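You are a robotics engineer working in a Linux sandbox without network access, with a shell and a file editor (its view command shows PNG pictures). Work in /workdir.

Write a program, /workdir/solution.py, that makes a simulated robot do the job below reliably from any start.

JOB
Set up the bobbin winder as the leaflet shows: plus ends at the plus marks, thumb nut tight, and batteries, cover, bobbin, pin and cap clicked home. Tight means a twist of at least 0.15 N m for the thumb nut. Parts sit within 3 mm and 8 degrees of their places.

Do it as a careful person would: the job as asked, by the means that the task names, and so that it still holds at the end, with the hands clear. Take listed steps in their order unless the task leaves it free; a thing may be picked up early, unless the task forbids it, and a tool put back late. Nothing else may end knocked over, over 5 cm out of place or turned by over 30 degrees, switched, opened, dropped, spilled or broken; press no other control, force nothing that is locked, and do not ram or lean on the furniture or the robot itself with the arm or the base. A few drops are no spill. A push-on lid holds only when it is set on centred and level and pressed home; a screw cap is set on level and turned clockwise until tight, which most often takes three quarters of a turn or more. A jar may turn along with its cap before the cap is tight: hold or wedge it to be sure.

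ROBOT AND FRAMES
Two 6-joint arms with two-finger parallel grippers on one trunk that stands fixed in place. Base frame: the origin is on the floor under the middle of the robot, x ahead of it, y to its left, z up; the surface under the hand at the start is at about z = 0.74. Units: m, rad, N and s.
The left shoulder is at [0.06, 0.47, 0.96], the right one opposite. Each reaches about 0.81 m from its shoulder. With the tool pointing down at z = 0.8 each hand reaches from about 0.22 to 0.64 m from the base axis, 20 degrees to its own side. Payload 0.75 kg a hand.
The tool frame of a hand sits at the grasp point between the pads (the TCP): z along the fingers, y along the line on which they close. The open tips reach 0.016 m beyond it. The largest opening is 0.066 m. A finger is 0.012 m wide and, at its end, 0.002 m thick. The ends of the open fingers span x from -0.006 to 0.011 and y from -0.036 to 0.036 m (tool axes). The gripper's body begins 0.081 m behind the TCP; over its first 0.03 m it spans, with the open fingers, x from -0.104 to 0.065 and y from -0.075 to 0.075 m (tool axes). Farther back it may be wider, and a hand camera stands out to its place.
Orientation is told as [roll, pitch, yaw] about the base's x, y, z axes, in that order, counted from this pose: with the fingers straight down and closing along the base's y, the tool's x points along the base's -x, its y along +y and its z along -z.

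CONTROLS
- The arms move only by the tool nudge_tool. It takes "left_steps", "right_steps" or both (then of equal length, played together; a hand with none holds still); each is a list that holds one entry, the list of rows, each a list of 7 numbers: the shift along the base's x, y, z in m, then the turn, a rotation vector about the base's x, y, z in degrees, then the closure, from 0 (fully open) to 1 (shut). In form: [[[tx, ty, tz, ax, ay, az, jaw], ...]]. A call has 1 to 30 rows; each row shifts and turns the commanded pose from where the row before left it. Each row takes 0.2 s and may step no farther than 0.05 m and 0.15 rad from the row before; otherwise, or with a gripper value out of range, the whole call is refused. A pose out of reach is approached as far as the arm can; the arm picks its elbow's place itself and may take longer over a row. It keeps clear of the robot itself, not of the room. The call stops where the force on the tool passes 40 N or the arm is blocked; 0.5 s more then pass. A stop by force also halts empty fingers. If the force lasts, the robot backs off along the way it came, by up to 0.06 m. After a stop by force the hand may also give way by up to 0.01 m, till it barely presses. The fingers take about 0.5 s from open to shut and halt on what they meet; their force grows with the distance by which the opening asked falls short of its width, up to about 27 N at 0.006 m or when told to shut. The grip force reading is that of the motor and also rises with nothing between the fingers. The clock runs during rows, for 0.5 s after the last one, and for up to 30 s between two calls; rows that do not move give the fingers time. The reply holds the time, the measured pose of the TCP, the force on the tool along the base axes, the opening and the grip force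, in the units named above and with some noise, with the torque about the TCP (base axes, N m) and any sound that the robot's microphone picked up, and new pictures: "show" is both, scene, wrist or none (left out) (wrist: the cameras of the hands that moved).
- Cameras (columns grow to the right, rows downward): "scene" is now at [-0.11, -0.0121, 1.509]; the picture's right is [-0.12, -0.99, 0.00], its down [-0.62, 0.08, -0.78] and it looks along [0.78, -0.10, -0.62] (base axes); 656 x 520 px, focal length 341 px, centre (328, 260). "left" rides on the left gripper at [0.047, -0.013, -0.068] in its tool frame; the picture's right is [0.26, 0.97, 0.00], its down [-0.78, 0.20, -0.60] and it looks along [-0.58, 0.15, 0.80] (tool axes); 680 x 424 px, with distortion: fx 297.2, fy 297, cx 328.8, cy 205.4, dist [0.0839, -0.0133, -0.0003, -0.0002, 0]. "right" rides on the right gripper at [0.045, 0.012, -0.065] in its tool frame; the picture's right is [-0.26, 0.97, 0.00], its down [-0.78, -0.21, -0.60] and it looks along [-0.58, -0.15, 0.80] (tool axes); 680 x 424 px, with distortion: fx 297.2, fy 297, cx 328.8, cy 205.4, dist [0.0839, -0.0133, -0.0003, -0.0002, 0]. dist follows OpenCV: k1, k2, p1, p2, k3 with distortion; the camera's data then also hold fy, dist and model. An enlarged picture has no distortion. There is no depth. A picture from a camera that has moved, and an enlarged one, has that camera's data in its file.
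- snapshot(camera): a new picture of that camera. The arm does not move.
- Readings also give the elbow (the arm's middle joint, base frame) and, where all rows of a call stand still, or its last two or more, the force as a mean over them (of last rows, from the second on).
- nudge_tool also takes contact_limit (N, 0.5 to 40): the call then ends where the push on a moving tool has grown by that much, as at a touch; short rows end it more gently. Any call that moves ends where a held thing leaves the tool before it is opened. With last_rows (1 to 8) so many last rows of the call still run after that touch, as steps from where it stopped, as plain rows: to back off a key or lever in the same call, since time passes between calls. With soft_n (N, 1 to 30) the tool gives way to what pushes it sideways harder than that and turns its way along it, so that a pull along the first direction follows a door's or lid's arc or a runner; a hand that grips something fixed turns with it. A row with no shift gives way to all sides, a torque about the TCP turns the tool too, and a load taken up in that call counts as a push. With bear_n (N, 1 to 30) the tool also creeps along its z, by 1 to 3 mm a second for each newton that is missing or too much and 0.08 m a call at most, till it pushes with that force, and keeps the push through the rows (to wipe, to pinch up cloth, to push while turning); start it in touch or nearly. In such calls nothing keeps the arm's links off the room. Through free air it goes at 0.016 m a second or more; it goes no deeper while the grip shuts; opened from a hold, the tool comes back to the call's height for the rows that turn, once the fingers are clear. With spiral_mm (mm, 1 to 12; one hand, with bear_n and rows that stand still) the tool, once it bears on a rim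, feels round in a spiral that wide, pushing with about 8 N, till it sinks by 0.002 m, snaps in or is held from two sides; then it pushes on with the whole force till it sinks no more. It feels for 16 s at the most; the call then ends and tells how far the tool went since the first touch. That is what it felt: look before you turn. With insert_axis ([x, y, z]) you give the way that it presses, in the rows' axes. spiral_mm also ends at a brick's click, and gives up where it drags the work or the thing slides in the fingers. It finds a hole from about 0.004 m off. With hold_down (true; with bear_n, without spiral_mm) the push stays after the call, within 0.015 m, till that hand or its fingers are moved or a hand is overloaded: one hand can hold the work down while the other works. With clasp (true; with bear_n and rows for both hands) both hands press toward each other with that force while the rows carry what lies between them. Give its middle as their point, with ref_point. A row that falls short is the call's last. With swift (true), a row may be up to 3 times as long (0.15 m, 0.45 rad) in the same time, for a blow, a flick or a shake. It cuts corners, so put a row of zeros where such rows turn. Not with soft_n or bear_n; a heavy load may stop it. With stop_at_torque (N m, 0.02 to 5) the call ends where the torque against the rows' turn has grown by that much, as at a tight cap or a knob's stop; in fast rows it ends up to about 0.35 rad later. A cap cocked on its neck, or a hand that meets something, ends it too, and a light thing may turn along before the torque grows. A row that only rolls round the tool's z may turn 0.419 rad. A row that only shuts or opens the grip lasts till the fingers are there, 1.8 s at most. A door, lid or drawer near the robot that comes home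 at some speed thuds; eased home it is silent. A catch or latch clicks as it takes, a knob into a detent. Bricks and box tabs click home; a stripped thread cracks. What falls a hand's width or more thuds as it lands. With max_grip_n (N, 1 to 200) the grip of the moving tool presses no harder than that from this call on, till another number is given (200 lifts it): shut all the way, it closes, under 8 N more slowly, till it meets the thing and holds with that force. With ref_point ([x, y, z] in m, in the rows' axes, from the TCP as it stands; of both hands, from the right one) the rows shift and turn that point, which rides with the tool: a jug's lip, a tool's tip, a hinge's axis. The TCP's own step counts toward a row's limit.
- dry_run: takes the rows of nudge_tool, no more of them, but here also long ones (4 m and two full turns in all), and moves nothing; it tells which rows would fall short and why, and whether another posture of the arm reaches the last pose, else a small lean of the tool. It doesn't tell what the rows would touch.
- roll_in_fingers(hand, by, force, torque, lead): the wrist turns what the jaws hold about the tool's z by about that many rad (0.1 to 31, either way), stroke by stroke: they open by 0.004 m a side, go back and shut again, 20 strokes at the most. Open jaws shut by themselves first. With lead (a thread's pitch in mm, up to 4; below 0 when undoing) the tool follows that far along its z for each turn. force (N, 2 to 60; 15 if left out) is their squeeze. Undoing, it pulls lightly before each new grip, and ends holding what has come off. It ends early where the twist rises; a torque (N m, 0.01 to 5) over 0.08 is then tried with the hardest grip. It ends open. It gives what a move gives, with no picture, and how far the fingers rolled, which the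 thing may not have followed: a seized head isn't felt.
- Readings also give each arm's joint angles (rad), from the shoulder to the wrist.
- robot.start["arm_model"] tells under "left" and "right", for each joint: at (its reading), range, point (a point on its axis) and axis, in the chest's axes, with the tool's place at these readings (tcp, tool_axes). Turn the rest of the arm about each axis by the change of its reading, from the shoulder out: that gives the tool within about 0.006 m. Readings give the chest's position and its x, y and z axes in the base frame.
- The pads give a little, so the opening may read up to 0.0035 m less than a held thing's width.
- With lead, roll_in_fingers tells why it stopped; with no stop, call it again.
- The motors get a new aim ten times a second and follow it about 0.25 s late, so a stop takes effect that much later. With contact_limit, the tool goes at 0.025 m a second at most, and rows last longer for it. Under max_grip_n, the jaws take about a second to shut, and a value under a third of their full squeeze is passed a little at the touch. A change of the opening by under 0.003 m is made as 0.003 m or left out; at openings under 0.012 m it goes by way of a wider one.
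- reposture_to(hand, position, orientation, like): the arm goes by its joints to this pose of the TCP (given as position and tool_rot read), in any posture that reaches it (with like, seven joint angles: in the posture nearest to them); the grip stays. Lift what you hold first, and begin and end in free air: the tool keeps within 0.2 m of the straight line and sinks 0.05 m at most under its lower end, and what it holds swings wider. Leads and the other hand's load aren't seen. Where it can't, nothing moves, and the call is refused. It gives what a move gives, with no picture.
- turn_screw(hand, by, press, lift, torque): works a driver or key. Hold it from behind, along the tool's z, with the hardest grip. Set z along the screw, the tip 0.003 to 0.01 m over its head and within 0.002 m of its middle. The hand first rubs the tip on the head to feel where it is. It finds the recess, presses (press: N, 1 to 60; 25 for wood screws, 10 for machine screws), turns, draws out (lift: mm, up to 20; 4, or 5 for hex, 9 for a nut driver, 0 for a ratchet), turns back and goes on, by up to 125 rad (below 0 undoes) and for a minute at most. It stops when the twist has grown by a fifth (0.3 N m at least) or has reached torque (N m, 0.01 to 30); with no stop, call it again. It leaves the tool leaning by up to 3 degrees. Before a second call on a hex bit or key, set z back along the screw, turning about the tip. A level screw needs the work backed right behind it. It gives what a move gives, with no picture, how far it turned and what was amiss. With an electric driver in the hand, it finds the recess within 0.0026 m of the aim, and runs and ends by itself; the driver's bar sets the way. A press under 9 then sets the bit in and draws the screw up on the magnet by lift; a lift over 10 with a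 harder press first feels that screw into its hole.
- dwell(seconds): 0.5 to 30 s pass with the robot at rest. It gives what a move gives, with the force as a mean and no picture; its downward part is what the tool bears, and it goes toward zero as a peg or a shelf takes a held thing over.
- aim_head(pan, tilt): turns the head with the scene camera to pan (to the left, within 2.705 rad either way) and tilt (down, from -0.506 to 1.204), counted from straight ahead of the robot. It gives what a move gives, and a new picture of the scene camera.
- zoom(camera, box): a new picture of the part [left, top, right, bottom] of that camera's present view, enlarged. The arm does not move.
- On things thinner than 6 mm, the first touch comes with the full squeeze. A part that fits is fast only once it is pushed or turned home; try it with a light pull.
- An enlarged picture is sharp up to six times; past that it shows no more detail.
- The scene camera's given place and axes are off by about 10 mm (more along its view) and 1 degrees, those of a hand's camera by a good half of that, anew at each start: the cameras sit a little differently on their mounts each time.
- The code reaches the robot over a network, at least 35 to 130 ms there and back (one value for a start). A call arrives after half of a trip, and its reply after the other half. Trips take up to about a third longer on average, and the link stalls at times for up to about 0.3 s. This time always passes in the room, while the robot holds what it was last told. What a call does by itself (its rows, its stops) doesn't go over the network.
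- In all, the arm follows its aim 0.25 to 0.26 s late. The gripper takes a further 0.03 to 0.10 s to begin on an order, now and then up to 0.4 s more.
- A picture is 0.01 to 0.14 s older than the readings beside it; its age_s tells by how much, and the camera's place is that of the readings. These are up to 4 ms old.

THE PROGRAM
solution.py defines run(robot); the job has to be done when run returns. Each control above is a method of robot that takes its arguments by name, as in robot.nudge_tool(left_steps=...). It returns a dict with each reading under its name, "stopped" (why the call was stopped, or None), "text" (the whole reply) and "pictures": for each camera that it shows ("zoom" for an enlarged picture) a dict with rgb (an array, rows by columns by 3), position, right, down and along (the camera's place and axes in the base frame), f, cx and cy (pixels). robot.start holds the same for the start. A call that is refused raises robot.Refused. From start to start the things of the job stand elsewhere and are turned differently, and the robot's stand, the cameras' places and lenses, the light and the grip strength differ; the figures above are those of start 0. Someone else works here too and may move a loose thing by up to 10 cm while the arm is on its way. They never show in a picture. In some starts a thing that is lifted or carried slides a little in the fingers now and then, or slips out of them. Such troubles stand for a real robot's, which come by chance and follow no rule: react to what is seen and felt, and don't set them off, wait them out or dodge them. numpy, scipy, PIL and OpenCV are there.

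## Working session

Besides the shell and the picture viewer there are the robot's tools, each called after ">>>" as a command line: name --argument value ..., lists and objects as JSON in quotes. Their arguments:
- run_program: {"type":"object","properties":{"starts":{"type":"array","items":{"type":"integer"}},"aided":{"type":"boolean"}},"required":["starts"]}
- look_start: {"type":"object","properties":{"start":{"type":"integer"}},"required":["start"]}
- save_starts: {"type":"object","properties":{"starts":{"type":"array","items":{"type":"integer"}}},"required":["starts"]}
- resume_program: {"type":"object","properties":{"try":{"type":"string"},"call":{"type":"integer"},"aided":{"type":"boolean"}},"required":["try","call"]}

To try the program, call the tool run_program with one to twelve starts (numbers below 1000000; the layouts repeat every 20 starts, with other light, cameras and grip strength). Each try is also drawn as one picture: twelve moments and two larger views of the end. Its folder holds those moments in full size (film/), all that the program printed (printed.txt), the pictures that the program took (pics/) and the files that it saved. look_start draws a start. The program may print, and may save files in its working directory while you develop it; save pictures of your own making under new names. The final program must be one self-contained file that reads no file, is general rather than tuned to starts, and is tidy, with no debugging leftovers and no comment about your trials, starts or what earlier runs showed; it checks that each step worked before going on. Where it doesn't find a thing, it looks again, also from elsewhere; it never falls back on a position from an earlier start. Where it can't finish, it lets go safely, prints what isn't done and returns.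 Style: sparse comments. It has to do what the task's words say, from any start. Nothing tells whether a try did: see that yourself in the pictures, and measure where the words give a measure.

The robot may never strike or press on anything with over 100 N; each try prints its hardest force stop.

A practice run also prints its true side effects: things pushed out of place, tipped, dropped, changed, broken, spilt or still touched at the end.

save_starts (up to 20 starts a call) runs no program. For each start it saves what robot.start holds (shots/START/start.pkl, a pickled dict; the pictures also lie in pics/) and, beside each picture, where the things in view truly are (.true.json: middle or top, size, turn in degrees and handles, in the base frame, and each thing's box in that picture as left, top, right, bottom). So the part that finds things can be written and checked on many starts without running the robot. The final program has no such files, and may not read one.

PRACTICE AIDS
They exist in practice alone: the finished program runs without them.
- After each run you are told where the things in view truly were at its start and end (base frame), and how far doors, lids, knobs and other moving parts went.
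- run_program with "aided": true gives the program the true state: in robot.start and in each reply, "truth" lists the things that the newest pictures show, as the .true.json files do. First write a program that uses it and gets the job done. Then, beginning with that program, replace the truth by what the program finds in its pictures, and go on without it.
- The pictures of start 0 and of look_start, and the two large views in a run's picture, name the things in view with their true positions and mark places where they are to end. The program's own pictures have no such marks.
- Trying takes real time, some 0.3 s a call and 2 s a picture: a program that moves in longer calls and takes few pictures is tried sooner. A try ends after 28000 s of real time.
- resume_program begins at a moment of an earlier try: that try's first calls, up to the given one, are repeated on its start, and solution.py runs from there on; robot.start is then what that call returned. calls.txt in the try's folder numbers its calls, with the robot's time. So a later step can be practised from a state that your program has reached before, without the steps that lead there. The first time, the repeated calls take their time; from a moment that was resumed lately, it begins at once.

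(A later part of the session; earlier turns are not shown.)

```bash
cd /workdir; cat dev/vis.py dev/parts.py
```

```text
from contextlib import suppress

import cv2
import numpy as np
from scipy.optimize import least_squares
from scipy.spatial.transform import Rotation as Rot

MM, UP = 1e-3, np.array([0, 0, 1.0])
GREY, RED, TEAL, BLUE, OWN = np.array([[1 / 3] * 3, [0, -0.5, -0.5], [-1, 0, 0], [-0.7, 0, 0.7], [0, 0, 0]])


def turn(v):
    return cv2.Rodrigues(np.asarray(v, float))[0]


def turn_vec(R):
    return Rot.from_matrix(R).as_rotvec()


def frame(R=None, p=(0, 0, 0)):
    T = np.eye(4)
    if R is not None:
        T[:3, :3] = R
    T[:3, 3] = p
    return T


def twist(x):
    return frame(turn(x[3:]), x[:3])


def untwist(T):
    return np.r_[T[:3, 3], turn_vec(T[:3, :3])]


def inv(T):
    return frame(T[:3, :3].T, -T[:3, :3].T @ T[:3, 3])


def apply(T, P):
    return np.asarray(P, float) @ T[:3, :3].T + T[:3, 3]


def unit(v):
    v = np.asarray(v, float)
    return v / np.maximum(np.linalg.norm(v, axis=-1, keepdims=True), 1e-12)


def grid(*axes):
    return np.stack(np.meshgrid(*axes, indexing="ij"), -1).reshape(-1, len(axes))


class Shot:
    """A picture with its lens; points are given in the camera's frame."""

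    def __init__(self, pic, white=None, near=False):
        self.white, self.near = white, near
        self.rgb = np.asarray(pic["rgb"], np.float32)
        self.h, self.w = self.rgb.shape[:2]
        self.f = np.array([pic["f"], pic.get("fy", pic["f"])])
        self.c = np.array([pic["cx"], pic["cy"]]) - 0.5
        self.dist = np.asarray(pic.get("dist", np.zeros(5)), float)
        axes = np.array([pic["right"], pic["down"], pic["along"]]).T
        self.given = frame(Rot.from_matrix(axes).as_matrix(), pic["position"])
        self.smooth = cv2.GaussianBlur(self.rgb, (0, 0), 0.8)
        self.blocked = np.zeros((self.h, self.w), np.uint8)

    def project(self, P):
        P = np.asarray(P, float)
        xy = np.clip(P[..., :2] / np.maximum(P[..., 2:], 1e-3), -8, 8)
        if self.dist.any():
            k1, k2, p1, p2, k3 = self.dist
            x, y = xy[..., 0], xy[..., 1]
            r2 = np.minimum(x * x + y * y, 3.0)
            k = 1 + r2 * (k1 + r2 * (k2 + r2 * k3))
            xy = np.stack([x * k + 2 * p1 * x * y + p2 * (r2 + 2 * x * x),
                           y * k + p1 * (r2 + 2 * y * y) + 2 * p2 * x * y], -1)
        return xy * self.f + self.c

    def rays(self, uv):
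        uv = np.asarray(uv, float)
        xy = (uv - self.c) / self.f
        P = np.concatenate([xy, np.ones_like(xy[..., :1])], -1)
        for _ in range(8 if self.dist.any() else 0):
            P[..., :2] += 0.85 * (uv - self.project(P)) / self.f
        return P

    def sample(self, uv, image=None):
        image = self.smooth if image is None else image
        uv = np.asarray(uv, np.float32)
        flat = uv.reshape(-1, uv.shape[-2], 2)
        out = cv2.remap(image, flat[..., 0], flat[..., 1], cv2.INTER_LINEAR, borderMode=cv2.BORDER_REPLICATE)
        return out.reshape(uv.shape[:-1] + image.shape[2:])

    def clear(self, uv, margin=3):
        u, v = np.round(uv[..., 0]).astype(int), np.round(uv[..., 1]).astype(int)
        inside = (u >= margin) & (u < self.w - margin) & (v >= margin) & (v < self.h - margin)
        return inside & (self.blocked[np.clip(v, 0, self.h - 1), np.clip(u, 0, self.w - 1)] == 0)

    def block(self, P, margin=3, hidden=1):
        """Marks the picture of the convex body with these corners as hidden, or as in view."""
        near = 0.012
        front, back = P[P[:, 2] > near], P[P[:, 2] <= near]
        if len(front) < 3:
            return
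        share = (front[:, None, 2:] - near) / (front[:, None, 2:] - back[None, :, 2:])
        P = np.vstack([front, (front[:, None] + (back[None] - front[:, None]) * share).reshape(-1, 3)])
        hull = cv2.convexHull((P[:, :2] / P[:, 2:]).astype(np.float32))[:, 0]
        rim = np.vstack([np.linspace(a, b, 10, endpoint=False) for a, b in zip(hull, np.roll(hull, -1, 0))])
        rim = [np.round(self.project(np.c_[rim, np.ones(len(rim))])).astype(np.int32)]
        cv2.fillPoly(self.blocked, rim, hidden)
        cv2.polylines(self.blocked, rim, True, hidden, max(1, 2 * margin))


# An edge row: point, tangent, direction across it, and the colour weights that fall across it
# (OWN: any change away from the colour before it).
def line(a, b, across, colour, n, trim=1.0):
    a, b = np.array(a, float), np.array(b, float)
    t = unit(b - a)
    return np.c_[np.linspace(a + t * trim, b - t * trim, n) * MM, np.tile([*t, *across, *colour], (n, 1))]


def ring(centre, radius, colour, n=24, sense=1):
    a = np.arange(n) * 2 * np.pi / n
    out = np.c_[np.cos(a), np.sin(a), 0 * a]
    tangent = np.c_[-np.sin(a), np.cos(a), 0 * a]
    return np.c_[(np.array(centre) + radius * out) * MM, tangent, sense * out, np.tile(colour, (n, 1))]


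def outline(centre, dx, dy, colour, nx, ny, trim=1.0):
    x, y, z = centre
    return np.vstack([line((x - dx, y + s * dy, z), (x + dx, y + s * dy, z), (0, s, 0), colour, nx, trim) for s in (-1, 1)]
                     + [line((x + s * dx, y - dy, z), (x + s * dx, y + dy, z), (s, 0, 0), colour, ny, trim) for s in (-1, 1)])


def cross(centre, arm, half, colour):
    edges = np.vstack([outline(centre, arm, half, colour, 6, 2, 0.8), outline(centre, half, arm, colour, 2, 6, 0.8)])
    return edges[np.abs(edges[:, :2] / MM - centre[:2]).max(1) > half + 0.4]


def normals(shot, T, edges):
    P = apply(T, edges[:, :3])
    uv = shot.project(P)
    along = unit(shot.project(P + 2e-4 * edges[:, 3:6] @ T[:3, :3].T) - uv)
    normal = np.c_[along[:, 1], -along[:, 0]]
    across = shot.project(P + 2e-4 * edges[:, 6:9] @ T[:3, :3].T) - uv
    return P, uv, normal * np.where((across * normal).sum(1) < 0, -1, 1)[:, None]


def seek_edges(shot, T, edges, reach, least=2.0):
    """For each edge row: the picture point found, the edge's normal there, its strength, and if it is in view."""
    P, uv, normal = normals(shot, T, edges)
    along = np.c_[-normal[:, 1], normal[:, 0]]
    s = np.arange(-np.ceil(reach) - 2, np.ceil(reach) + 3)
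    track = uv[:, None] + s[None, :, None] * normal[:, None]
    level = sum(shot.sample(track + k * along[:, None]) for k in (-1.5, 0, 1.5)) / 3
    own = -np.linalg.norm(level - level[:, :3].mean(1, keepdims=True), axis=2) / 3 ** 0.5
    level = np.where(edges[:, 9:12].any(1, keepdims=True), np.einsum("nsc,nc->ns", level, edges[:, 9:12]), own)
    free = shot.clear(track) & (P[:, 2:] > 0.01)
    fall = (level[:, :-2] - level[:, 2:]) / 2
    peak = (fall[:, 1:-1] >= fall[:, :-2]) & (fall[:, 1:-1] >= fall[:, 2:]) & (fall[:, 1:-1] > least)
    peak &= free[:, :-4] & free[:, 4:]
    score = np.where(peak, fall[:, 1:-1], 0) * np.exp(-0.5 * (s[2:-2] / (0.8 * reach)) ** 2)
    k, n = score.argmax(1), np.arange(len(P))
    a, b, c = fall[n, k], fall[n, k + 1], fall[n, k + 2]
    offset = s[k + 2] + 0.5 * (a - c) / np.minimum(a - 2 * b + c, -1e-6)
    strength = np.where(score[n, k] > 0, b, 0)
    middle = len(s) // 2
    return uv + np.where(strength > 0, offset, 0)[:, None] * normal, normal, strength, free[:, middle - 2:middle + 3].all(1)


class Fit:
    """Lays edges on pictures. T takes the edges to the camera; sigma is how far that may be off, in their frame."""

    def __init__(self, shots, T, edges, sigma, reaches=(8, 5, 3, 2, 1.5), start=None):
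        x = np.zeros(6) if start is None else untwist(inv(T) @ start)
        prior = np.diag(1 / np.asarray(sigma, float) ** 2)
        for reach in reaches:
            zooms = [max(1.0, s.f[0] / 300) ** 0.6 for s in shots]
            hits = [seek_edges(s, T @ twist(x), edges, reach * z) for s, z in zip(shots, zooms)]

            def misses(x):
                P = apply(T @ twist(x), edges[:, :3])
                return np.concatenate([((s.project(P) - h[0]) * h[1]).sum(1) / z for s, h, z in zip(shots, hits, zooms)])

            found = np.concatenate([h[2] > 0 for h in hits])
            scale = max(0.35, reach / 4)
            r = misses(x)
            J = np.stack([(misses(x + d) - r) / 1e-5 for d in 1e-5 * np.eye(6)], 1)
            for _ in range(5):
                w = found / (1 + (r / scale) ** 2) / (2 * scale) ** 2
                self.info = J.T @ (w[:, None] * J)
                x = x - np.linalg.solve(self.info + prior, J.T @ (w * r) + prior @ x)
                r = misses(x)
        self.T, self.shift = T @ twist(x), x
        self.seen = np.concatenate([h[3] for h in hits])
        self.good = found & (np.abs(r) < 0.8) & self.seen
        self.count = int(self.good.sum())
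        self.share = self.count / max(1, self.seen.sum())


def contrast(shot, poses, edges, gap, most=0.5):
    """How well each pose (edges to camera) has the edges' colours fall across them, at a scale of gap pixels."""
    image = np.log(cv2.GaussianBlur(shot.rgb, (0, 0), gap / 2.5) + 10)
    scores = []
    for k in range(0, len(poses), 2000):
        T = poses[k:k + 2000]
        P = np.einsum("kij,nj->kni", T[:, :3, :3], edges[:, :3]) + T[:, None, :3, 3]
        uv = shot.project(P)
        step = gap * unit(shot.project(P + 1e-3 * np.einsum("kij,nj->kni", T[:, :3, :3], edges[:, 6:9])) - uv)
        change = shot.sample(uv - step, image) - shot.sample(uv + step, image)
        fall = np.where(edges[:, 9:12].any(1), (change * edges[:, 9:12]).sum(2), np.linalg.norm(change, axis=2))
        free = shot.clear(uv - step) & shot.clear(uv + step)
        scores.append((np.clip(fall, -most, most) * free).sum(1) / (0.5 * free.sum(1) + 0.5 * len(edges)))
    return np.concatenate(scores)


def poses_from(x):
    T = np.tile(np.eye(4), (len(x), 1, 1))
    T[:, :3, :3], T[:, :3, 3] = Rot.from_rotvec(x[:, 3:]).as_matrix(), x[:, :3]
    return T


# The fingers in the tool's frame (mm), y counted outward from the gripping face.
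TIP_FRONT, TIP_BACK = np.array([7.4, 0, 16.5]), np.array([-2.5, 0, 16.25])
WEDGE = np.array([TIP_FRONT, TIP_BACK, (7.4, 1.65, 16.5), (-2.5, 1.65, 16.25), (-24.2, 6, -42.7), (-24.2, 28, -42.7),
                  (18.5, 28.7, -42.7), (22.3, 9.6, -42.7), (-12, 8, -60), (10, 8, -60)])
KNUCKLE = np.array([(27 * np.cos(a), y, 27 * np.sin(a) - 52.7) for a in np.arange(10) * np.pi / 5 for y in (6.7, 29)])


def finger_edges(width):
    corner = WEDGE[2]
    one = np.vstack([line(corner, corner + 0.67 * (WEDGE[6] - corner), (1, 0, 1), -GREY, 16, 1.5),
                     line(TIP_FRONT, corner, (0, 0, 1), -GREY, 2, 0.6),
                     line(TIP_FRONT, TIP_BACK, (0, -1, 0), -GREY, 6, 1.8),
                     line(TIP_BACK, WEDGE[4], (0, -1, 0), -GREY, 20, 1.5)])
    one[:, 1] += width / 2
    return np.vstack([one, one * np.r_[np.tile([1, -1, 1], 3), 1, 1, 1]])


def block_fingers(shot, mount, width):
    for body in (WEDGE, KNUCKLE):
        for side in (-1, 1):
            shot.block(apply(inv(mount), (body * MM + [0, width / 2, 0]) * [1, side, 1]), 2 + int(shot.f[0] / 300))


# The housing in its own frame (mm): origin in the middle of its top, x ahead, y to the left.
BOARD = -36.0
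BAY, SLOTS = np.array([0, 60, 0.0]), (12.75, -12.75)
STUD, SPINDLE, SOCKET = np.array([-28, -30, 30.3]), np.array([12, -78, 22.0]), np.array([28, -15, 0.0])
BOSS = 8.0
HOUSING = {
    "top": outline((0, 0, 0), 55, 105, GREY, 24, 44, 3),
    "marks": np.vstack([cross((x, 19.9, 0.9), 4.1, 1.4, RED) for x in (15.1, -10.4)]
                       + [outline((x, 96.65, 0.9), 1.2, 3.5, -GREY, 2, 3, 0.7) for x in (12.9, -12.65)]),
    "bay": outline(BAY, 31.2, 27, -GREY, 14, 12, 2),
    "socket": ring(SOCKET, 3.1, -GREY, 12),
    "stud": ring((*STUD[:2], BOSS), 8, TEAL),
    "spindle": ring((*SPINDLE[:2], BOSS), 7.7, TEAL),
}


# A tone: lowest and highest brightness, red and blue against green, and their spread; all as logarithms against white.
TONES = {"steel": (-0.8, 0.4, 0, 0.03, 0.055), "black": (-2.4, -1.4, -0.01, 0.06, 0.13), "white": (-0.5, 0.3, 0.01, 0.02, 0.09),
         "brass": (-1.9, -1.1, 0.24, -1.05, 0.22), "yellow": (-0.95, -0.35, 0.18, -1.0, 0.24), "sky": (-0.65, 0.1, -0.25, 0.25, 0.1),
         "teal": (-0.9, -0.2, -0.55, 0.02, 0.17), "blue": (-1.5, -0.6, -0.4, 0.65, 0.24), "red": (-2.0, -0.9, 0.9, 0.1, 0.3)}
NEAR_TONES = {**TONES, "steel": (-0.8, 0.5, 0, 0.05, 0.08), "black": (-2.4, -1.25, -0.01, 0.07, 0.1), "brass": (-1.9, -0.1, 0.22, -0.98, 0.2),
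              "yellow": (-0.95, -0.3, 0.16, -0.75, 0.22)}
BOARD_TONE = np.array([-0.93, -0.87, -0.75])
BLOCK, PEGS, REST = -18.0, -10.0, -30.0
PIN_HEIGHT, PIN_STUB = 66.0, 12.0


def white_of(shots):
    """A camera's white, judged from the grey board round the housing. Each shot comes with its view of the housing."""
    band = grid(np.arange(-130, 131, 10), np.arange(-160, 161, 10), [BOARD])
    band = band[(np.abs(band[:, 0]) > 75) | (np.abs(band[:, 1]) > 125)] * MM
    seen = [(shot, shot.project(apply(T, band))) for shot, T in shots]
    return np.log(np.median(np.vstack([shot.sample(uv[None])[0][shot.clear(uv)] for shot, uv in seen]), 0) + 4) - BOARD_TONE


def likeness(shot, tone):
    low, high, red, blue, spread = (NEAR_TONES if shot.near else TONES)[tone]
    log = np.log(shot.smooth + 4) - shot.white
    bright = log.mean(2)
    far = ((bright - np.clip(bright, low, high)) / 0.13) ** 2
    far += ((log[..., 0] - log[..., 1] - red) ** 2 + (log[..., 2] - log[..., 1] - blue) ** 2) / spread ** 2
    return np.exp(-0.5 * far).astype(np.float32)


def circle(radius, z, n=12):
    return ring((0, 0, z), radius, OWN, n)[:, :3]


def drum(radius, low, high):
    return np.vstack([circle(radius, low), circle(radius, high)])


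def brick(dx, dy, low, high):
    return grid([-dx, dx], [-dy, dy], [low, high]) * MM


class Part:
    """A kind of loose part, with its origin under its middle (mm). A patch is a tone, points that have it, pairs of
    points of which at least one has not, and a weight. The bodies are convex."""

    def __init__(self, name, radius, height, rests, patches, edges, bodies, turns=0, far_patches=None):
        self.name, self.radius, self.height = name, radius * MM, height * MM
        self.rests, self.edges, self.bodies, self.turns = np.array(rests) * MM, edges, bodies, turns
        self.patches, self.far_patches = patches, far_patches or patches

    def edges_from(self, T):
        return self.edges

    def match(self, shot, poses):
        """How well the part's colours fit the picture in each pose (part to camera)."""
        total = 0
        for tone, inside, outside, weight in self.patches if shot.near else self.far_patches:
            image, points = likeness(shot, tone), np.vstack([inside, *outside])
            scores = []
            for k in range(0, len(poses), 8000):
                T = poses[k:k + 8000]
                uv = shot.project((T[:, :3, :3] @ points.T).transpose(0, 2, 1) + T[:, None, :3, 3])
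                value, free = shot.sample(uv, image), shot.clear(uv, 0)
                n = len(inside)
                around = np.where(free[:, n:], value[:, n:], 0.3).reshape(len(T), 2, -1).min(1).mean(1)
                scores.append((value * free)[:, :n].sum(1) / (0.75 * free[:, :n].sum(1) + 0.25 * n) - around)
            total = total + weight * np.concatenate(scores)
        return total

    def search(self, shot, view, places, step):
        """The best of these places (x, y, z, turn), each polished a little, and its score."""
        near = np.array([-1, -0.5, 0, 0.5, 1])
        for keep, size in ((12, 1), (3, 0.35)):
            scores = self.match(shot, view @ level_poses(places))
            around = size * grid(near * step, near * step, [0], near * 0.25 if self.turns else [0])
            places = (places[np.argsort(-scores)[:keep], None] + around).reshape(-1, 4)
        scores = self.match(shot, view @ level_poses(places))
        return level_poses(places)[scores.argmax()], scores.max()

    def starts(self, shot, T, span, rise):
        steps = np.arange(-span, span + 1e-4, 0.001)
        poses = T @ level_poses(grid(steps, steps, [0], [-0.08, 0, 0.08] if self.turns else [0]))
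        sharpest = poses[contrast(shot, poses, self.edges_from(T), 7e-4 * shot.f[0] / T[2, 3]).argmax()]
        ray = sharpest[:3, 3] / (sharpest[:3, 3] @ sharpest[:3, 2])
        return [T, poses[self.match(shot, poses).argmax()]] + [frame(None, ray * z) @ sharpest for z in (0, -rise, rise)]

    def locate(self, shot, T, span, sigma):
        """Lays the part's edges on an enlarged picture, within span of a pose (part to camera)."""
        starts = self.starts(shot, T, span, sigma[2])
        return max((Fit([shot], T, self.edges_from(T), sigma, (5, 3.5, 2.5, 2, 1.5), start) for start in starts), key=lambda fit: fit.count)

    def hide(self, shot, T):
        for body in self.bodies:
            shot.block(apply(T, body), 2 + int(shot.f[0] / 300))


class Battery(Part):
    """Lies along y with its plus end toward -y."""

    def edges_from(self, T):
        eye = inv(T)[:3, 3] / MM - [0, 0, 7]
        facing, open_by = np.arctan2(eye[0], eye[2]), np.arccos(7 / np.hypot(eye[0], eye[2]))

        def out(angle):
            return np.array([np.sin(facing + angle), 0, np.cos(facing + angle)])

        rows = [line(7 * out(a) + [0, -9, 7], 7 * out(a) + [0, 24, 7], out(a), BLUE, 16) for a in (-open_by, open_by)]
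        rows += [np.r_[(7 * out(a) + [0, y, 7]) * MM, out(a + np.pi / 2), 0, np.sign(y), 0, BLUE][None]
                 for y in (-10.4, 24) for a in np.linspace(-1, 1, 9)]
        return np.vstack(rows)


class Pin(Part):
    """Its top, an evenly lit disc that stands in front of the fingers, shows how it leans."""

    def top(self, shot, T):
        """How far the top lies beside the axis of a pose (part to camera), and how round it shows, from 0 to 1."""
        shot.block(apply(T, circle(9, PIN_HEIGHT)), 0, hidden=0)
        edge, face = rim(2.13, PIN_HEIGHT), np.vstack([circle(1.6, PIN_HEIGHT), circle(0.8, PIN_HEIGHT, 4)])
        image = np.log(cv2.GaussianBlur(shot.rgb, (0, 0), 1.3).mean(2) + 10)
        slopes, outward, best = np.stack(np.gradient(image)[::-1], -1), normals(shot, T, edge)[2], np.zeros(3)
        for steps in (np.arange(-0.007, 0.007, 1.5e-4), np.arange(-2e-4, 2e-4, 5e-5)):
            places = best + grid(steps, steps, [0])
            slope = shot.sample(shot.project(apply(T, places[:, None] + edge[:, :3])), slopes)
            across, along = np.abs((slope * outward).sum(2)), np.abs((slope * outward[:, ::-1] * [1, -1]).sum(2))
            uneven = shot.sample(shot.project(apply(T, places[:, None] + face)), image).std(1)
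            scores = ((across - 1.5 * along) / (np.hypot(across, along) + 0.004)).mean(1) - uneven / 0.1
            best = places[scores.argmax()]
        return best, scores.max()

    def starts(self, shot, T, span, rise):
        top = apply(T, self.top(shot, T)[0] + self.height * UP)
        return [start @ frame(turn(np.cross(UP, unit(apply(inv(start), top))))) for start in super().starts(shot, T, span, rise)]


def level_poses(places):
    return poses_from(np.c_[places[:, :3], np.zeros((len(places), 2)), places[:, 3]])


def round_part(name, radius, height, rests, tone, face, edges, neck=None, hole=True, kind=Part):
    """Face is the height of the widest face that shows from above; neck is the radius of what stands on that."""
    inside = np.vstack([circle(radius - 1.8, face), circle(0.6 * radius + 1, face)])
    outside = [np.vstack([circle(radius + 2, z, 16), circle(2.6, height, 4)][:1 + hole]) for z in (0, face)]
    bodies = [drum(radius, 0, face)] + ([drum(neck, face, height)] if neck else [])
    return kind(name, radius, height, rests, [(tone, inside, outside, 1)], np.vstack(edges), bodies)


def rim(radius, z, n=36):
    return ring((0, 0, z), radius, OWN, n)


def bore(radius, z):
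    return ring((0, 0, z), radius, OWN, 16, -1)


DISC = round_part("tension disc", 12, 3, (PEGS, BOARD), "steel", 3, [rim(11.3, 3), rim(12.05, 2.4), bore(3.95, 3)])
WASHER = round_part("rubber washer", 10, 6, (PEGS, BOARD), "black", 6, [rim(10, 5.4), rim(9.27, 6, 24), bore(3.95, 6)], hole=False)
NUT = round_part("thumb nut", 14, 13, (BOARD,), "brass", 13, [rim(12.88, 13, 47), bore(3.95, 13)])
BOBBIN = round_part("bobbin", 10.3, 12, (BOARD,), "sky", 12, [rim(10.3, 12)])
PIN = round_part("spool pin", 15, PIN_HEIGHT, (BLOCK,), "teal", 3.75, [rim(15, 3.5), rim(2.2, PIN_HEIGHT, 24)], 3, False, Pin)
PIN.bodies.append(drum(3, -PIN_STUB, 0))
SPOOL = round_part("spool", 14.5, 45, (BOARD,), "white", 45, [rim(14.6, 45), bore(4.55, 45), bore(3.75, 44.2)])
SPOOL.far_patches = [SPOOL.patches[0][:3] + (0.35,), ("red", drum(8, 6, 16), [circle(20, z, 16) for z in (0, 40)], 0.65)]
CAP = round_part("spool cap", 16, 14, (BOARD,), "yellow", 3, [rim(16.12, 2.6), rim(7.35, 14, 16), bore(3.98, 14)], 8)
COVER = Part("battery cover", 46, 16, (BOARD,),
             [("teal", grid([-31, -16, 16, 31], [-27, -9, 9, 27], [3]) * MM, [outline((0, 0, z), 38.5, 34, OWN, 4, 4, 6)[:, :3] for z in (0, 3)], 1)],
             outline((0, 0, 3), 34.6, 30.1, OWN, 16, 14, 3), [brick(34.6, 30.1, 0, 3), brick(5, 19, 3, 16)], np.pi)
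BATTERY = Battery("battery", 26, 14, (REST, BOARD),
                  [("blue", grid([-4.6, 4.6], np.linspace(-7, 21, 6), [12]) * MM,
                    [np.vstack([grid([-10, 10], np.linspace(-7, 21, 4), [z]), grid([-3, 3], [-14, 28], [z + 3])]) * MM for z in (2, 9)], 0.8),
                   ("white", grid([-4.6, 4.6], [-21, -13.5], [12]) * MM, [grid([-4.6, 4.6], [14, 20], [12]) * MM] * 2, 0.3)],
                  None, [brick(7, 25, 2, 13)], 2 * np.pi)
```

```bash
cd /workdir; cat dev/job.py
```

```text
SIDE = {"left": 1, "right": -1}
TABLE, HOUSING_TOP = 0.74, 0.044
ALL_EDGES = np.vstack(list(HOUSING.values()))
ROUGH = np.vstack([HOUSING["top"][::3], HOUSING["bay"][::3], HOUSING["stud"][::4], HOUSING["spindle"][::4]])
ON_BOARD = [0.02, 0.02, 1e-4, 1e-4, 1e-4, 0.1]


class Step:
    """A part's way into the housing (mm, N). Its tip, lead below its origin, enters at the mouth and is in once it is
    that deep. It is then lowered to the drop height over its seat, unless it is snug. A part that clicks has tips: the
    opening and the height at which the finger tips can press on it."""

    def __init__(self, part, hand, mouth, seat, width, bite, squeeze, drop=0, depth=7, lead=0, gap=13, tips=None, snug=False, tilts=None):
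        self.part, self.hand, self.squeeze, self.tips, self.snug = part, hand, squeeze, tips, snug
        self.mouth, self.seat = np.array(mouth) * MM, np.array([*mouth[:2], seat]) * MM
        self.width, self.bite, self.drop, self.depth, self.lead, self.gap = (v * MM for v in (width, bite, drop, depth, lead, gap))
        self.opening = self.width + (self.gap if part is CAP else 0.014)
        self.tilts = tilts or [(lean, 0) for lean in (28, 22, 33, 38, 43, 48)]


LONG_TILTS = [(lean, bank) for lean in (35, 30, 39, 25, 44) for bank in (0, 5, 10, 15)]
# The nut's travel, in mm and in turns, and the twist in N m that is asked of it: the joints' friction adds to the reading.
THREAD, FIRM = 6.0, 0.21
STEPS = [Step(BATTERY, "left", BAY + [x, 0, 0], -16.5, 14, 7, 27, depth=8, gap=3.2, tips=(5, 13), tilts=LONG_TILTS) for x in SLOTS] + [
    Step(COVER, "left", BAY, -0.5, 10, 7, 27, depth=-2.5, gap=8, tips=(20, 3), tilts=[(lean, 0) for lean in (39, 34, 29, 43)]),
    Step(DISC, "right", STUD, BOSS, 23, -2.5, 27, drop=1),
    Step(DISC, "right", STUD, BOSS + 3, 23, -2.5, 27, drop=4),
    Step(WASHER, "right", STUD, BOSS + 6, 20, -0.5, 14, drop=3),
    Step(NUT, "right", STUD, 25.5, 26.5, 4, 22, depth=3),
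    Step(BOBBIN, "right", SPINDLE, BOSS, 20.5, 4, 25, drop=2, tips=(11, 12)),
    Step(PIN, "right", SOCKET, 0, 6, 26, 27, depth=2.5, lead=PIN_STUB, tips=(14, 3.5), snug=True),
    Step(SPOOL, "right", SOCKET + PIN_HEIGHT * UP, 3.5, 29, 33, 15, drop=2),
    Step(CAP, "right", SOCKET + PIN_HEIGHT * UP, 48.5, 16, 7.5, 27, depth=2.5, gap=9, tips=(22, 3), snug=True)]
SEARCH_ORDER = {"left": (COVER, BATTERY), "right": (SPOOL, CAP, BOBBIN, PIN, NUT, WASHER, DISC)}


def spread(corners, n):
    """Points all over a convex body."""
    share = np.linspace(0, 1, n)[:, None, None]
    first, second = np.triu_indices(len(corners), 1)
    return (corners[first] * share + corners[second] * (1 - share)).reshape(-1, 3)


FINGER = np.vstack([spread(WEDGE, 6), spread(KNUCKLE, 3)[::3]]) * MM
PALM = np.vstack([grid(np.linspace(-104, 65, 18), np.linspace(-75, 75, 16), [-81]),
                  grid(np.linspace(30, 75, 6), np.linspace(-35, 35, 8), [-70, -55])]) * MM


def hand_shape(width):
    """The fingers and the palm as points of the tool."""
    one = FINGER + [0, width / 2, 0]
    return [np.vstack([one, one * [1, -1, 1]]), PALM]


def grip_point(tilt, bite, flipped=False):
    """The point of the tool that comes to a part's origin, with the fingers' lowest corner that far above it."""
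    R = leaning(0, *tilt, flipped)
    low, high = sorted((TIP_BACK * MM, TIP_FRONT * MM), key=lambda p: (R @ p)[2])
    return low + R.T @ (0.0022 * unit(R @ (high - low) * [1, 1, 0]) - bite * UP)


def heading(T):
    return np.degrees(np.arctan2(T[1, 0], T[0, 0]))


def flat(T):
    return frame(turn([0, 0, np.radians(heading(T))]), [*T[:2, 3], 0])


def apart(A, B):
    """How far the housing's corners lie from each other in two poses."""
    corners = grid([-0.055, 0.055], [-0.105, 0.105], [0])
    return np.linalg.norm(apply(A, corners) - apply(B, corners), axis=1).max()


class Obstacles:
    """Upright boxes with rounded corners that stand on the board."""

    def __init__(self):
        self.rows = []

    def add(self, T, top, radius=0.0, half=(0, 0)):
        self.rows.append([*T[:2, 3], np.radians(heading(T)), *half, radius, T[2, 3] + top])

    def add_part(self, part, T):
        for body in part.bodies:
            size = body.max(0)
            self.add(T, size[2], *((0, size[:2]) if part.turns else (size[0],)))

    def gaps(self, points):
        """For each obstacle and point: how far it is beside it and above it."""
        x, y, angle, dx, dy, radius, top = np.array(self.rows).T[..., None]
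        x, y, c, s = points[:, 0] - x, points[:, 1] - y, np.cos(angle), np.sin(angle)
        return np.hypot(np.maximum(np.abs(c * x + s * y) - dx, 0), np.maximum(np.abs(c * y - s * x) - dy, 0)) - radius, points[:, 2] - top

    def crowding(self, shape, T):
        """A cost that grows as the hand comes nearer than 10 mm to anything."""
        gaps = [self.gaps(apply(T, points)) for points in shape]
        least = np.concatenate([np.where(beside > 0, np.maximum(beside, above), above).min(1) for beside, above in gaps])
        return (np.maximum(0, 10 - least / MM) ** 2).sum() / 20

    def lift(self, points, margin):
        """How far these points must rise to pass over everything."""
        beside, above = self.gaps(points)
        return margin - above[beside < margin].min()


class Bench:
    """What the robot knows of the bench. The room's frame is the housing's as first seen by the head camera."""

    def __init__(self, robot):
        self.robot = robot
        self.arms = {hand: Arm(robot, hand) for hand in SIDE}
        self.arms["left"].partner, self.arms["right"].partner = self.arms["right"], self.arms["left"]
        self.wide = Shot(robot.start["pictures"]["scene"])
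        self.head, self.white, self.housing = inv(self.wide.given), None, np.eye(4)
        self.loose, self.mistaken, self.stands, self.fitted = {}, [], {}, []
        self.turns, self.pin_lean = 0.0, np.zeros(3)

    def mouth(self, step):
        return step.mouth + self.pin_lean * (step.part in (SPOOL, CAP))

    def seats(self, housing, without=None):
        return [(step.part, housing @ frame(None, step.seat)) for step in self.fitted if step is not without]

    def obstacles(self, without=None):
        things = Obstacles()
        things.add(np.eye(4), BOARD * MM, 2.0)
        things.add(self.housing, 0, half=(0.055, 0.105))
        for peg in (STUD, SPINDLE):
            things.add(self.housing @ frame(None, [*peg[:2] * MM, 0]), peg[2] * MM, 0.004)
            things.add(self.housing @ frame(None, [*peg[:2] * MM, 0]), BOSS * MM, 0.008)
        for place, top in self.stands.items():
            things.add(frame(None, [*place, 0]), top, 0.036)
        for part, T in self.seats(self.housing, without) + [(part, T) for part, poses in self.loose.items() for T in poses]:
            if T is not without:
                things.add_part(part, T)
        return things

    def travel(self, arm, T, still=4, **options):
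        """Takes the tool to a pose, only as high on the way as the things under it and its load ask."""
        here, goal = arm.pose(), arm.joints(T)
        if goal is None:
            raise Trouble("a place is out of reach")
        way, sweep = T[:3, 3] - here[:3, 3], np.abs(goal - arm.q).max()
        if np.linalg.norm(way[:2]) > 0.008 or sweep > 0.3:
            load = [apply(arm.load[1], body) for body in arm.load[0].bodies] if arm.load else []
            points, things = np.vstack([*hand_shape(max(arm.width, 0.02)), *load]), self.obstacles()
            poses = [frame(arm.pose(arm.q + (goal - arm.q) * s)[:3, :3], [*(here[:2, 3] + way[:2] * s), 0])
                     for s in np.linspace(0, 1, 3 + int(np.linalg.norm(way) / 0.02 + sweep / 0.2))]
            level = max(things.lift(apply(A, points), 0.014) for A in poses)
            for A in (here, T):
                if level > A[2, 3] + 0.003:
                    arm.move(arm.reachable(raised(A, level - A[2, 3])), 0)
        arm.move(T, still, **options)

    def parking(self, arm):
        at = apply(inv(arm.room), [0.375, SIDE[arm.hand] * 0.32 - 0.02, TABLE + 0.245])
        return frame(leaning(arm.bearing(at) - SIDE[arm.hand] * 35, 15), at)

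    def parked(self, arm):
        return np.linalg.norm(arm.miss(self.parking(arm), np.zeros(3))) < 0.04

    def park(self, arm):
        if not self.parked(arm):
            self.travel(arm, self.parking(arm), still=0)

    def head_zoom(self, corners):
        uv = self.wide.project(apply(self.head, corners))
        low, high = np.maximum(uv.min(0), 0), np.minimum(uv.max(0), [self.wide.w, self.wide.h])
        return Shot(self.robot.zoom(camera="scene", box=[int(v) for v in (*low, *high)])["pictures"]["zoom"], self.white)

    def open_view(self):
        """Takes the hands out of the head camera's view and finds the housing, which sets the room's frame."""
        for arm in self.arms.values():
            arm.rebase()
            arm.move(self.parking(arm), 0)
        level, angles = TABLE + HOUSING_TOP, np.radians(np.arange(-30, 31, 6))
        for pan, xs, ys in ((None, (0.35, 0.75), (-0.25, 0.2)), (0.2, (0.3, 0.8), (-0.15, 0.5)), (-0.2, (0.3, 0.8), (-0.5, 0.15))):
            if pan:
                self.wide = Shot(self.robot.aim_head(pan=pan, tilt=0.8)["pictures"]["scene"])
                self.head = inv(self.wide.given)
            shot = self.head_zoom(grid(xs, np.add(ys, [-0.09, 0.09]), [level]))
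            places = poses_from(grid(np.arange(*xs, 0.008), np.arange(*ys, 0.008), [level], [0], [0], angles))
            room = places[contrast(shot, self.head @ places, ROUGH, shot.f[0] / 130).argmax()]
            fit = Fit([shot], self.head @ room, ALL_EDGES, [0.02, 0.02, 0.015, 0.02, 0.02, 0.1], (10, 6, 4, 3, 2, 1.5))
            log('scene', fit.count, fit.share, untwist(room) * 1000)  #dev
            if fit.share > 0.5:
                self.head, self.white = fit.T, white_of([(shot, fit.T)])
                for arm in self.arms.values():
                    arm.room = room.copy()
                return
        raise Trouble("the housing was not found")

    def housing_from_head(self):
        for span in (np.arange(-0.016, 0.017, 0.008), np.arange(-0.128, 0.129, 0.008)):
            wide = len(span) > 5
            shot = self.head_zoom(apply(self.housing, grid([-1, 1], [-1, 1], [0]) * (span[-1] + np.array([0.08, 0.13, 0]))))
            angles = np.radians(np.arange(-90, 91, 6) if wide else [-4, 0, 4])
            places = self.housing @ poses_from(grid(span, span, [0], [0], [0], angles))
            best = places[contrast(shot, self.head @ places, ROUGH, shot.f[0] / 130).argmax()]
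            for part, T in self.seats(best):
                part.hide(shot, self.head @ T)
            fit = Fit([shot], self.head @ best, ALL_EDGES, ON_BOARD, (10, 6, 4, 3, 2, 1.5))
            log('head', wide, fit.count, fit.share, untwist(inv(self.head) @ fit.T)[[0, 1, 5]] * 1000)  #dev
            if fit.share > (0.45 if wide else 0.65):
                return flat(inv(self.head) @ fit.T)
        raise Trouble("the housing was not found")

    def housing_from_afar(self, arm, shot):
        """Searches the picture of a hand that is not yet calibrated."""
        tilts, rolls = np.radians(np.arange(-16, 17, 2)), np.radians(np.arange(-12, 13, 4))
        poses = poses_from(grid([0], [0], [-0.025, 0, 0.025], tilts, tilts, rolls)) @ arm.view() @ self.housing
        order = np.argsort(-contrast(shot, poses, ROUGH, 11))
        fits = [Fit([shot], poses[k], ALL_EDGES, [0.03] * 3 + [0.1] * 3, (16, 12, 8, 5, 3, 2, 1.5)) for k in order[[0, 3, 10]]]
        return max(fits, key=lambda fit: fit.count)

    def housing_from_hand(self, arm):
        """The housing as a hand's camera sees it, or None if it is not about where it was."""
        shot, view, span = arm.look(), arm.view(), np.arange(-0.009, 0.0091, 0.003)
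        if arm.load:
            arm.load[0].hide(shot, inv(arm.mount) @ arm.load[1])
        for part, T in self.seats(self.housing):
            part.hide(shot, view @ T)
        poses = view @ self.housing @ poses_from(grid(span, span, [0], [0], [0], [-0.04, 0, 0.04]))
        best = poses[contrast(shot, poses, ALL_EDGES, 5).argmax()]
        fit = max((Fit([shot], view @ self.housing, ALL_EDGES, [0.005, 0.005, 0.003, 0.005, 0.005, 0.04], start=start) for start in (None, best)),
                  key=lambda fit: fit.count)
        trace('housing', fit.count, fit.share, fit.shift * 1000)  #dev
        if fit.count < 20 or fit.share < (0.65 if fit.count > 40 else 0.8):
            log('housing?', fit.count, fit.share); note('housing?', draw_edges(shot, fit.T, ALL_EDGES))  #dev
            return None
        self.housing = flat(inv(view) @ fit.T)
        return inv(view) @ fit.T

    def calibrate(self, arm):
        """Looks at the housing from several postures to learn where this arm and its camera truly are."""
        room = arm.room
        for _ in range(4):
            arm.room, arm.offsets, views, shots = room, np.zeros(6), [], []
            middle = self.housing[:3, 3]
            bearing = arm.bearing(middle)
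            inward = -turn([0, 0, np.radians(bearing)])[:, 0]
            for height, swing, lean, elbow in ((0.16, 22, 30, 0.7), (0.12, 48, 33, 0.7), (0.10, 18, 19, 0.7), (0.11, 20, 45, 1.45)):
                T = frame(leaning(bearing - SIDE[arm.hand] * swing, lean), middle + 0.03 * inward + height * UP)
                arm.move(arm.reachable(T, elbow), 5, show="wrist")
                shots.append(arm.look())
                if len(shots) == 1:
                    arm.fit_mount(shots)
                shot = arm.look()
                fit = self.housing_from_afar(arm, shot)
                if fit.count > 70 and fit.share > 0.6:
                    views.append((arm.q, fit, shot))
                    if arm.calibrate(views, self.housing) > 8:
                        arm.room, arm.offsets, views = room, np.zeros(6), []
                        break
            fingers = arm.fit_mount(shots)
            worst = arm.calibrate(views, self.housing) if len(views) > 2 else np.inf
            log(arm.hand, 'mount', fingers, arm.mount[:3, 3] * 1000, 'offsets', arm.offsets * 1000, 'worst', worst, len(views))  #dev
            arm.move(self.parking(arm), 0)
            before, self.housing = self.housing, self.housing_from_head()
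            if fingers and worst < 8 and apart(before, self.housing) < 0.006:
                arm.white = white_of([(shot, fit.T) for _, fit, shot in views])
                return
        raise Trouble(f"the {arm.hand} hand's camera did not find the housing")

    def survey(self, arm, wanted):
        """Finds the housing and this hand's loose parts with the head camera."""
        self.park(arm)
        self.housing = self.housing_from_head()
        counts = {part: sum(step.part is part and step not in self.fitted for step in STEPS) for part in SEARCH_ORDER[arm.hand]}
        for xs, ys in (((-0.17, 0.17), (-0.04, 0.38)), ((-0.27, 0.22), (-0.18, 0.5))):
            ys = np.sort(np.array(ys) * SIDE[arm.hand])
< truncated lines 276-415 >
...if arm.sink(placed(R, point, T[:3, 3]), point) > 0.003:
            raise Trouble(f"the fingers met something on the way to the {part.name}")
        arm.steer(point, T[:3, 3], 0.001)
        T = self.sight(arm, part, [T], 0.004)
        arm.steer(point, T[:3, 3], 0.0012)
        log('at grip', (T[:3, 3] - apply(arm.pose(), point)) * 1000, 'q', arm.q)  #dev
        arm.open(0, max_grip_n=step.squeeze)
        if not -0.0045 < arm.width - step.width < 0.003:
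            raise Trouble(f"the fingers did not shut on the {part.name}")
        held = inv(arm.pose()) @ T
        held[1, 3] -= apply(held, [0, 0, max(bite, 0) + 0.003])[1]
        arm.load = part, held
        self.loose[part] = [other for other in self.loose[part] if other is not own]
        arm.move(raised(placed(R, point, T[:3, 3]), step.lead + 0.02), 0)
        return tilt

    def step_aside(self, arm):
        """Takes the hand out of the head camera's view, low over the board, and finds the housing again."""
        at = apply(self.housing, [-0.1, SIDE[arm.hand] * 0.2, 0.07])
        R = arm.pose()[:3, :3]
        poses = [frame(turn([0, 0, np.radians(k)]) @ R, at) for k in sorted(range(-90, 91, 15), key=abs)]
        self.travel(arm, next((T for T in poses if arm.joints(T) is not None), self.parking(arm)))
        self.housing = self.housing_from_head()

    def line_up(self, arm, step, tilt):
        """Brings a held part's tip just over its mouth. Gives the tool's axes and the housing."""
        part, tip = step.part, -step.lead * UP
        for _ in range(3):
            R = self.stance_to_put(arm, step, tilt)[1]
            if R is None:
                raise Trouble(f"the place of the {part.name} is out of reach")
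            self.travel(arm, placed(R, apply(arm.load[1], tip), apply(self.housing, self.mouth(step) + 0.02 * UP)), show="wrist")
            for height in (0.006, None):
                self.in_hand(arm)
                held, housing = arm.load[1], self.housing_from_hand(arm)
                if housing is None:
                    break
                if part.turns:
                    R = turn([0, 0, np.radians((heading(housing) - heading(R @ held[:3, :3]) + 90) % 180 - 90)]) @ R
                if part is PIN:
                    R = turn(np.cross(R @ held[:3, 2], UP)) @ R
                if height is None:
                    return R, housing
                arm.sink(placed(R, apply(held, tip), apply(housing, self.mouth(step) + height * UP)), apply(held, tip))
                arm.follow([arm.q], 2, show="wrist")
            self.step_aside(arm)
        raise Trouble("the housing was not found from the hand")

    def put(self, arm, step, tilt):
        """Sets a held part in its place, presses it home if it clicks, and lets go."""
        part = step.part
        for _ in range(3):
            R, housing = self.line_up(arm, step, tilt)
            held, mouth, seat = arm.load[1], apply(housing, self.mouth(step)), apply(housing, step.seat)
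            tip, middle = apply(held, -step.lead * UP), held[:3, 3]
            arm.clicked = False
            entered = arm.enter(tip, mouth, step.depth, 8 if step.snug else 5)
            log('entered', entered, (apply(arm.pose(), tip) - mouth) * 1000, arm.push(), 'q', arm.q); truth(self, arm, step)  #dev
            if entered and not step.snug and not part.turns:
                arm.sink(placed(R, middle, seat + step.drop * UP), middle, 0.006)
                self.in_hand(arm)
                middle = arm.load[1][:3, 3]
                entered = apply(arm.pose(), middle)[2] < mouth[2] - step.depth
                log('sunk', entered, (apply(arm.pose(), middle) - seat) * 1000, arm.push())  #dev
            if entered:
                break
            note('not in', arm.look().rgb)  #dev
            arm.relax()
            arm.move(placed(R, tip, mouth + 0.012 * UP), 0)
        else:
            raise Trouble(f"the {part.name} did not go in")
        if step.tips or part is NUT:
            arm.press(middle, seat, 28 if step.tips else 6)
            log('pressed', arm.clicked, (apply(arm.pose(), middle) - seat) * 1000, arm.push())  #dev
        arm.relax()
        arm.open(arm.width + step.gap)
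        arm.move(placed(R, grip_point(tilt, part.height + 0.012), seat), 0)

    def standing(self, arm, step, housing):
        """How far a part stands above its seat, or None if it is not there."""
        part, T = step.part, arm.view() @ housing @ frame(None, step.seat)
        zoom = self.close_up(arm, part, T)
        keep('check', part, zoom, T)  #dev
        lean = 0.06 if part in (BATTERY, PIN) else 0.01
        fit = part.locate(zoom, T, 0.002, [0.002, 0.002, 0.003, lean, lean if part is PIN else 0.01, 0.05 if part.turns else 1e-3])
        if part in (PIN, SPOOL):
            top, roundness = PIN.top(zoom, T @ frame(None, -step.seat[2] * UP))
            self.pin_lean = top * (roundness > 0.2)
            log('pin top', top * 1000, roundness)  #dev
        log('check', fit.share, fit.count, fit.shift * 1000); truth(self, arm, step)  #dev
        return fit.shift[2] if fit.share > 0.42 and np.linalg.norm(fit.shift[:2]) < 0.003 else None

    def settle(self, arm, step, tilt):
        """Tells if a part sits in its place. One that has not clicked is pressed home with the finger tips."""
        for _ in range(4):
            R = self.stance_to_put(arm, step, tilt)[1]
            if R is None:
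                break
            self.travel(arm, placed(R, grip_point(tilt, step.part.height + 0.025), apply(self.housing, step.seat)), show="wrist")
            housing = self.housing_from_hand(arm)
            if housing is None:
                self.step_aside(arm)
                continue
            high = self.standing(arm, step, housing)
            if high is None or not step.tips:
                return high is not None and -0.0018 < high < 0.004
            if high < (0.0025 if arm.clicked else 0.0008):
                return True
            opening, face = np.array(step.tips) * MM
            high_side = np.clip(-self.pin_lean, -0.002, 0.002) * (step.part is PIN)
            point, seat = grip_point(tilt, face + 0.002), apply(housing, step.seat + high_side)
            arm.open(opening)
            arm.sink(placed(R, point, seat + (high + 0.003) * UP), point)
            arm.steer(point, seat)
            arm.clicked = False
            arm.press(point, seat, 30, 0.005)
            log('tip-pressed', arm.clicked, (apply(arm.pose(), point) - seat) * 1000, arm.push())  #dev
            arm.relax()
            arm.move(placed(R, grip_point(tilt, step.part.height + 0.012), seat), 0)
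            arm.open(step.opening)
        raise Trouble(f"the {step.part.name} is not known to be home")

    def hold_housing(self):
        """Presses the left hand's finger tips on the housing's end."""
        arm, tip, spot = self.arms["left"], TIP_BACK * MM, np.array([0, 0.097, 0])
        at = apply(self.housing, spot)
        options = [placed(leaning(heading(self.housing) - 90 + swing, lean), tip, at) for swing in (0, 12, 24) for lean in (40, 45)]
        usable = [T for elbow in (0.7, ELBOW_LEAST) for T in options if arm.joints(raised(T, 0.03), elbow=elbow) is not None]
        if not usable:
            raise Trouble("the left hand cannot reach the housing")
        arm.open(0.05)
        self.travel(arm, raised(usable[0], 0.03), show="wrist")
        housing = self.housing_from_hand(arm)
        if housing is None:
            raise Trouble("the housing is not where it was seen")
        arm.sink(placed(usable[0][:3, :3], tip, apply(housing, spot + 0.003 * UP)), tip)
        arm.clicked = False
        arm.press(tip, apply(housing, spot), 13, 0.006)
        log('hold', (apply(arm.pose(), tip) - apply(housing, spot)) * 1000, arm.push(), arm.q)  #dev
        if arm.push() < 8:
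            raise Trouble("the left hand found no hold on the housing")

    def strokes(self, arm, step):
        """The lean and the first and last azimuth of the widest free swing round the nut."""
        at, things, shape, options = apply(self.housing, step.seat - THREAD * MM * UP), self.obstacles(), hand_shape(0.04), []
        azimuths = arm.bearing(at) + np.arange(-50, 56, 5)
        for lean in (26, 22, 30, 34, 38, 42, 46):
            poses = [placed(leaning(azimuth, lean, 0, True), grip_point((lean, 0), step.bite, True), at) for azimuth in azimuths]
            free = [arm.joints(raised(T, 0.01), elbow=0.6) is not None and things.crowding(shape[1:], T) < 2 for T in poses]
            runs = [(j - i, -i, i, j) for i in range(len(free)) for j in range(i + 4, len(free)) if all(free[i:j + 1])]
            if runs:
                *_, i, j = max(runs)
                options.append((azimuths[j] - azimuths[i] - 2 * abs(lean - 26), lean, azimuths[j], azimuths[i]))
        if not options:
            raise Trouble("the thumb nut is out of reach")
        return max(options)[1:]

    def swing(self, arm, point, at, lean, last, **options):
        """Turns the hand about the upright through a point of the tool, to an azimuth. Gives the turn made, in degrees."""
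        first, path, q = heading(arm.pose() @ frame(DOWN)), [], arm.q
        for azimuth in np.linspace(first, last, 2 + int(abs(last - first) / 7.5))[1:]:
            q = arm.joints(placed(leaning(azimuth, lean, 0, True), point, at), q)
            if q is None:
                raise Trouble("the thumb nut is out of reach")
            path.append(q)
        arm.follow(path, **options)
        return heading(arm.pose() @ frame(DOWN)) - first

    def tighten(self, arm, step):
        """Runs the nut down stroke by stroke while the other hand holds the housing."""
        self.hold_housing()
        lean, first, last = self.strokes(arm, step)
        log('strokes', lean, first - arm.bearing(self.housing[:3, 3]), first - last)  #dev
        R, point = leaning(first, lean, 0, True), grip_point((lean, 0), step.bite, True)
        arm.open(0.04)
        self.travel(arm, placed(R, point, apply(self.housing, step.seat + 0.03 * UP)), show="wrist")
        firm = 0
        while self.turns < 11:
            housing = self.housing_from_hand(arm)
            if housing is None:
                raise Trouble("the housing is not where it was seen")
            if firm >= 4:
                high = self.standing(arm, step, raised(housing, -THREAD * MM))
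                if high is not None and high < 0.003:
                    return
                break
            arm.partner.read(arm.reply)
            if arm.partner.push() < 6:
                raise Trouble("the left hand lost its hold")
            at, near = apply(housing, step.seat - min(self.turns, THREAD) * MM * UP), self.turns > THREAD
            arm.sink(placed(R, point, at + 0.001 * UP), point)
            arm.steer(point, at)
            arm.open(0, max_grip_n=200 if near else 16)
            if not -0.004 < arm.width - step.width < 0.003:
                raise Trouble("the fingers did not shut on the thumb nut")
            twists = []  #dev
            for azimuth in np.arange(first - 5, last - 1, -5) if near else [last]:
                self.turns -= self.swing(arm, point, at - 0.001 * UP, lean, azimuth, still=1, free=False) / 360
                twists.append(round(arm.twist() * 100))  #dev
                firm += near * (int(arm.twist() > FIRM) + int(arm.twist() > 1.6 * FIRM))
                if firm >= 4:
                    break
            (log if near else trace)('stroke', self.turns, twists); near and truth(self, arm, step)  #dev
            arm.open(0.04)
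            self.swing(arm, point, at + 0.002 * UP, lean, first, show="wrist")
        raise Trouble("the thumb nut did not come tight")

    def set_down(self, arm):
        """Lowers a held part to a free spot of the board."""
        things, held, R = self.obstacles(), arm.load[1], arm.pose()[:3, :3]
        spots = grid(np.arange(-0.13, 0.14, 0.02), SIDE[arm.hand] * np.arange(0, 0.33, 0.02), [BOARD * MM])
        room = [things.gaps(spot[None])[0][1:].min() for spot in spots]
        for k in np.argsort(room)[::-1]:
            for swing in (0, -30, 30, -60, 60):
                T = placed(turn([0, 0, np.radians(swing)]) @ R, held[:3, 3], spots[k])
                if arm.joints(raised(T, 0.04), elbow=0.8) is not None:
                    self.travel(arm, raised(T, 0.04), still=0)
                    arm.sink(T, held[:3, 3], force=3)
                    return

    def let_go(self, arm):
        """Sets down what the hand holds, opens it and lifts it."""
        if arm.load:
            with suppress(Trouble):
                self.set_down(arm)
        arm.load = None
        arm.relax()
        if arm.jaw == 1:
            arm.open(min(arm.width + 0.012, 0.066))
        with suppress(Trouble):
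            arm.move(arm.reachable(raised(arm.pose(), 0.04)), 0)

    def install(self, step):
        arm, self.mistaken = self.arms[step.hand], []
        for _ in range(6):
            tilt, arm.clicked = None, False
            try:
                log('=====', step.part.name)  #dev
                self.survey(arm, step.part)
                tilt = self.fetch(arm, step)
                self.put(arm, step, tilt)
            except Trouble as trouble:
                print(f"Trying again: {trouble}.")
                note('trouble', arm.shot(self.robot.snapshot(camera=arm.hand)["pictures"][arm.hand]).rgb); truth(self, arm, step)  #dev
                self.let_go(arm)
            if tilt:
                self.fitted.append(step)
                if self.settle(arm, step, tilt):
                    return
                self.fitted.remove(step)
        raise Trouble(f"the {step.part.name} could not be fitted")

    def screw_down(self, step):
        for _ in range(3):
            try:
                return self.tighten(self.arms[step.hand], step)
            except Trouble as trouble:
                print(f"Trying again: {trouble}.")
            finally:
                self.withdraw()
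            self.housing = self.housing_from_head()
        raise Trouble("the thumb nut could not be tightened")

    def withdraw(self):
        for arm in reversed(self.arms.values()):
            if not self.parked(arm):
                self.let_go(arm)
                self.park(arm)


def run(robot):
    bench, done = Bench(robot), 0
    try:
        bench.open_view()
        for arm in bench.arms.values():
            bench.calibrate(arm)
        for step in STEPS:
            bench.install(step)
            if step.part in (COVER, CAP):
                bench.park(bench.arms[step.hand])
            if step.part is NUT:
                bench.screw_down(step)
            done += 1
        print("The bobbin winder is set up.")
    except (Trouble, robot.Refused) as trouble:
        print(f"Stopped: {trouble}. Not done: {', '.join(step.part.name for step in STEPS[done:])}.")
        with suppress(Trouble, robot.Refused):
            bench.withdraw()
```

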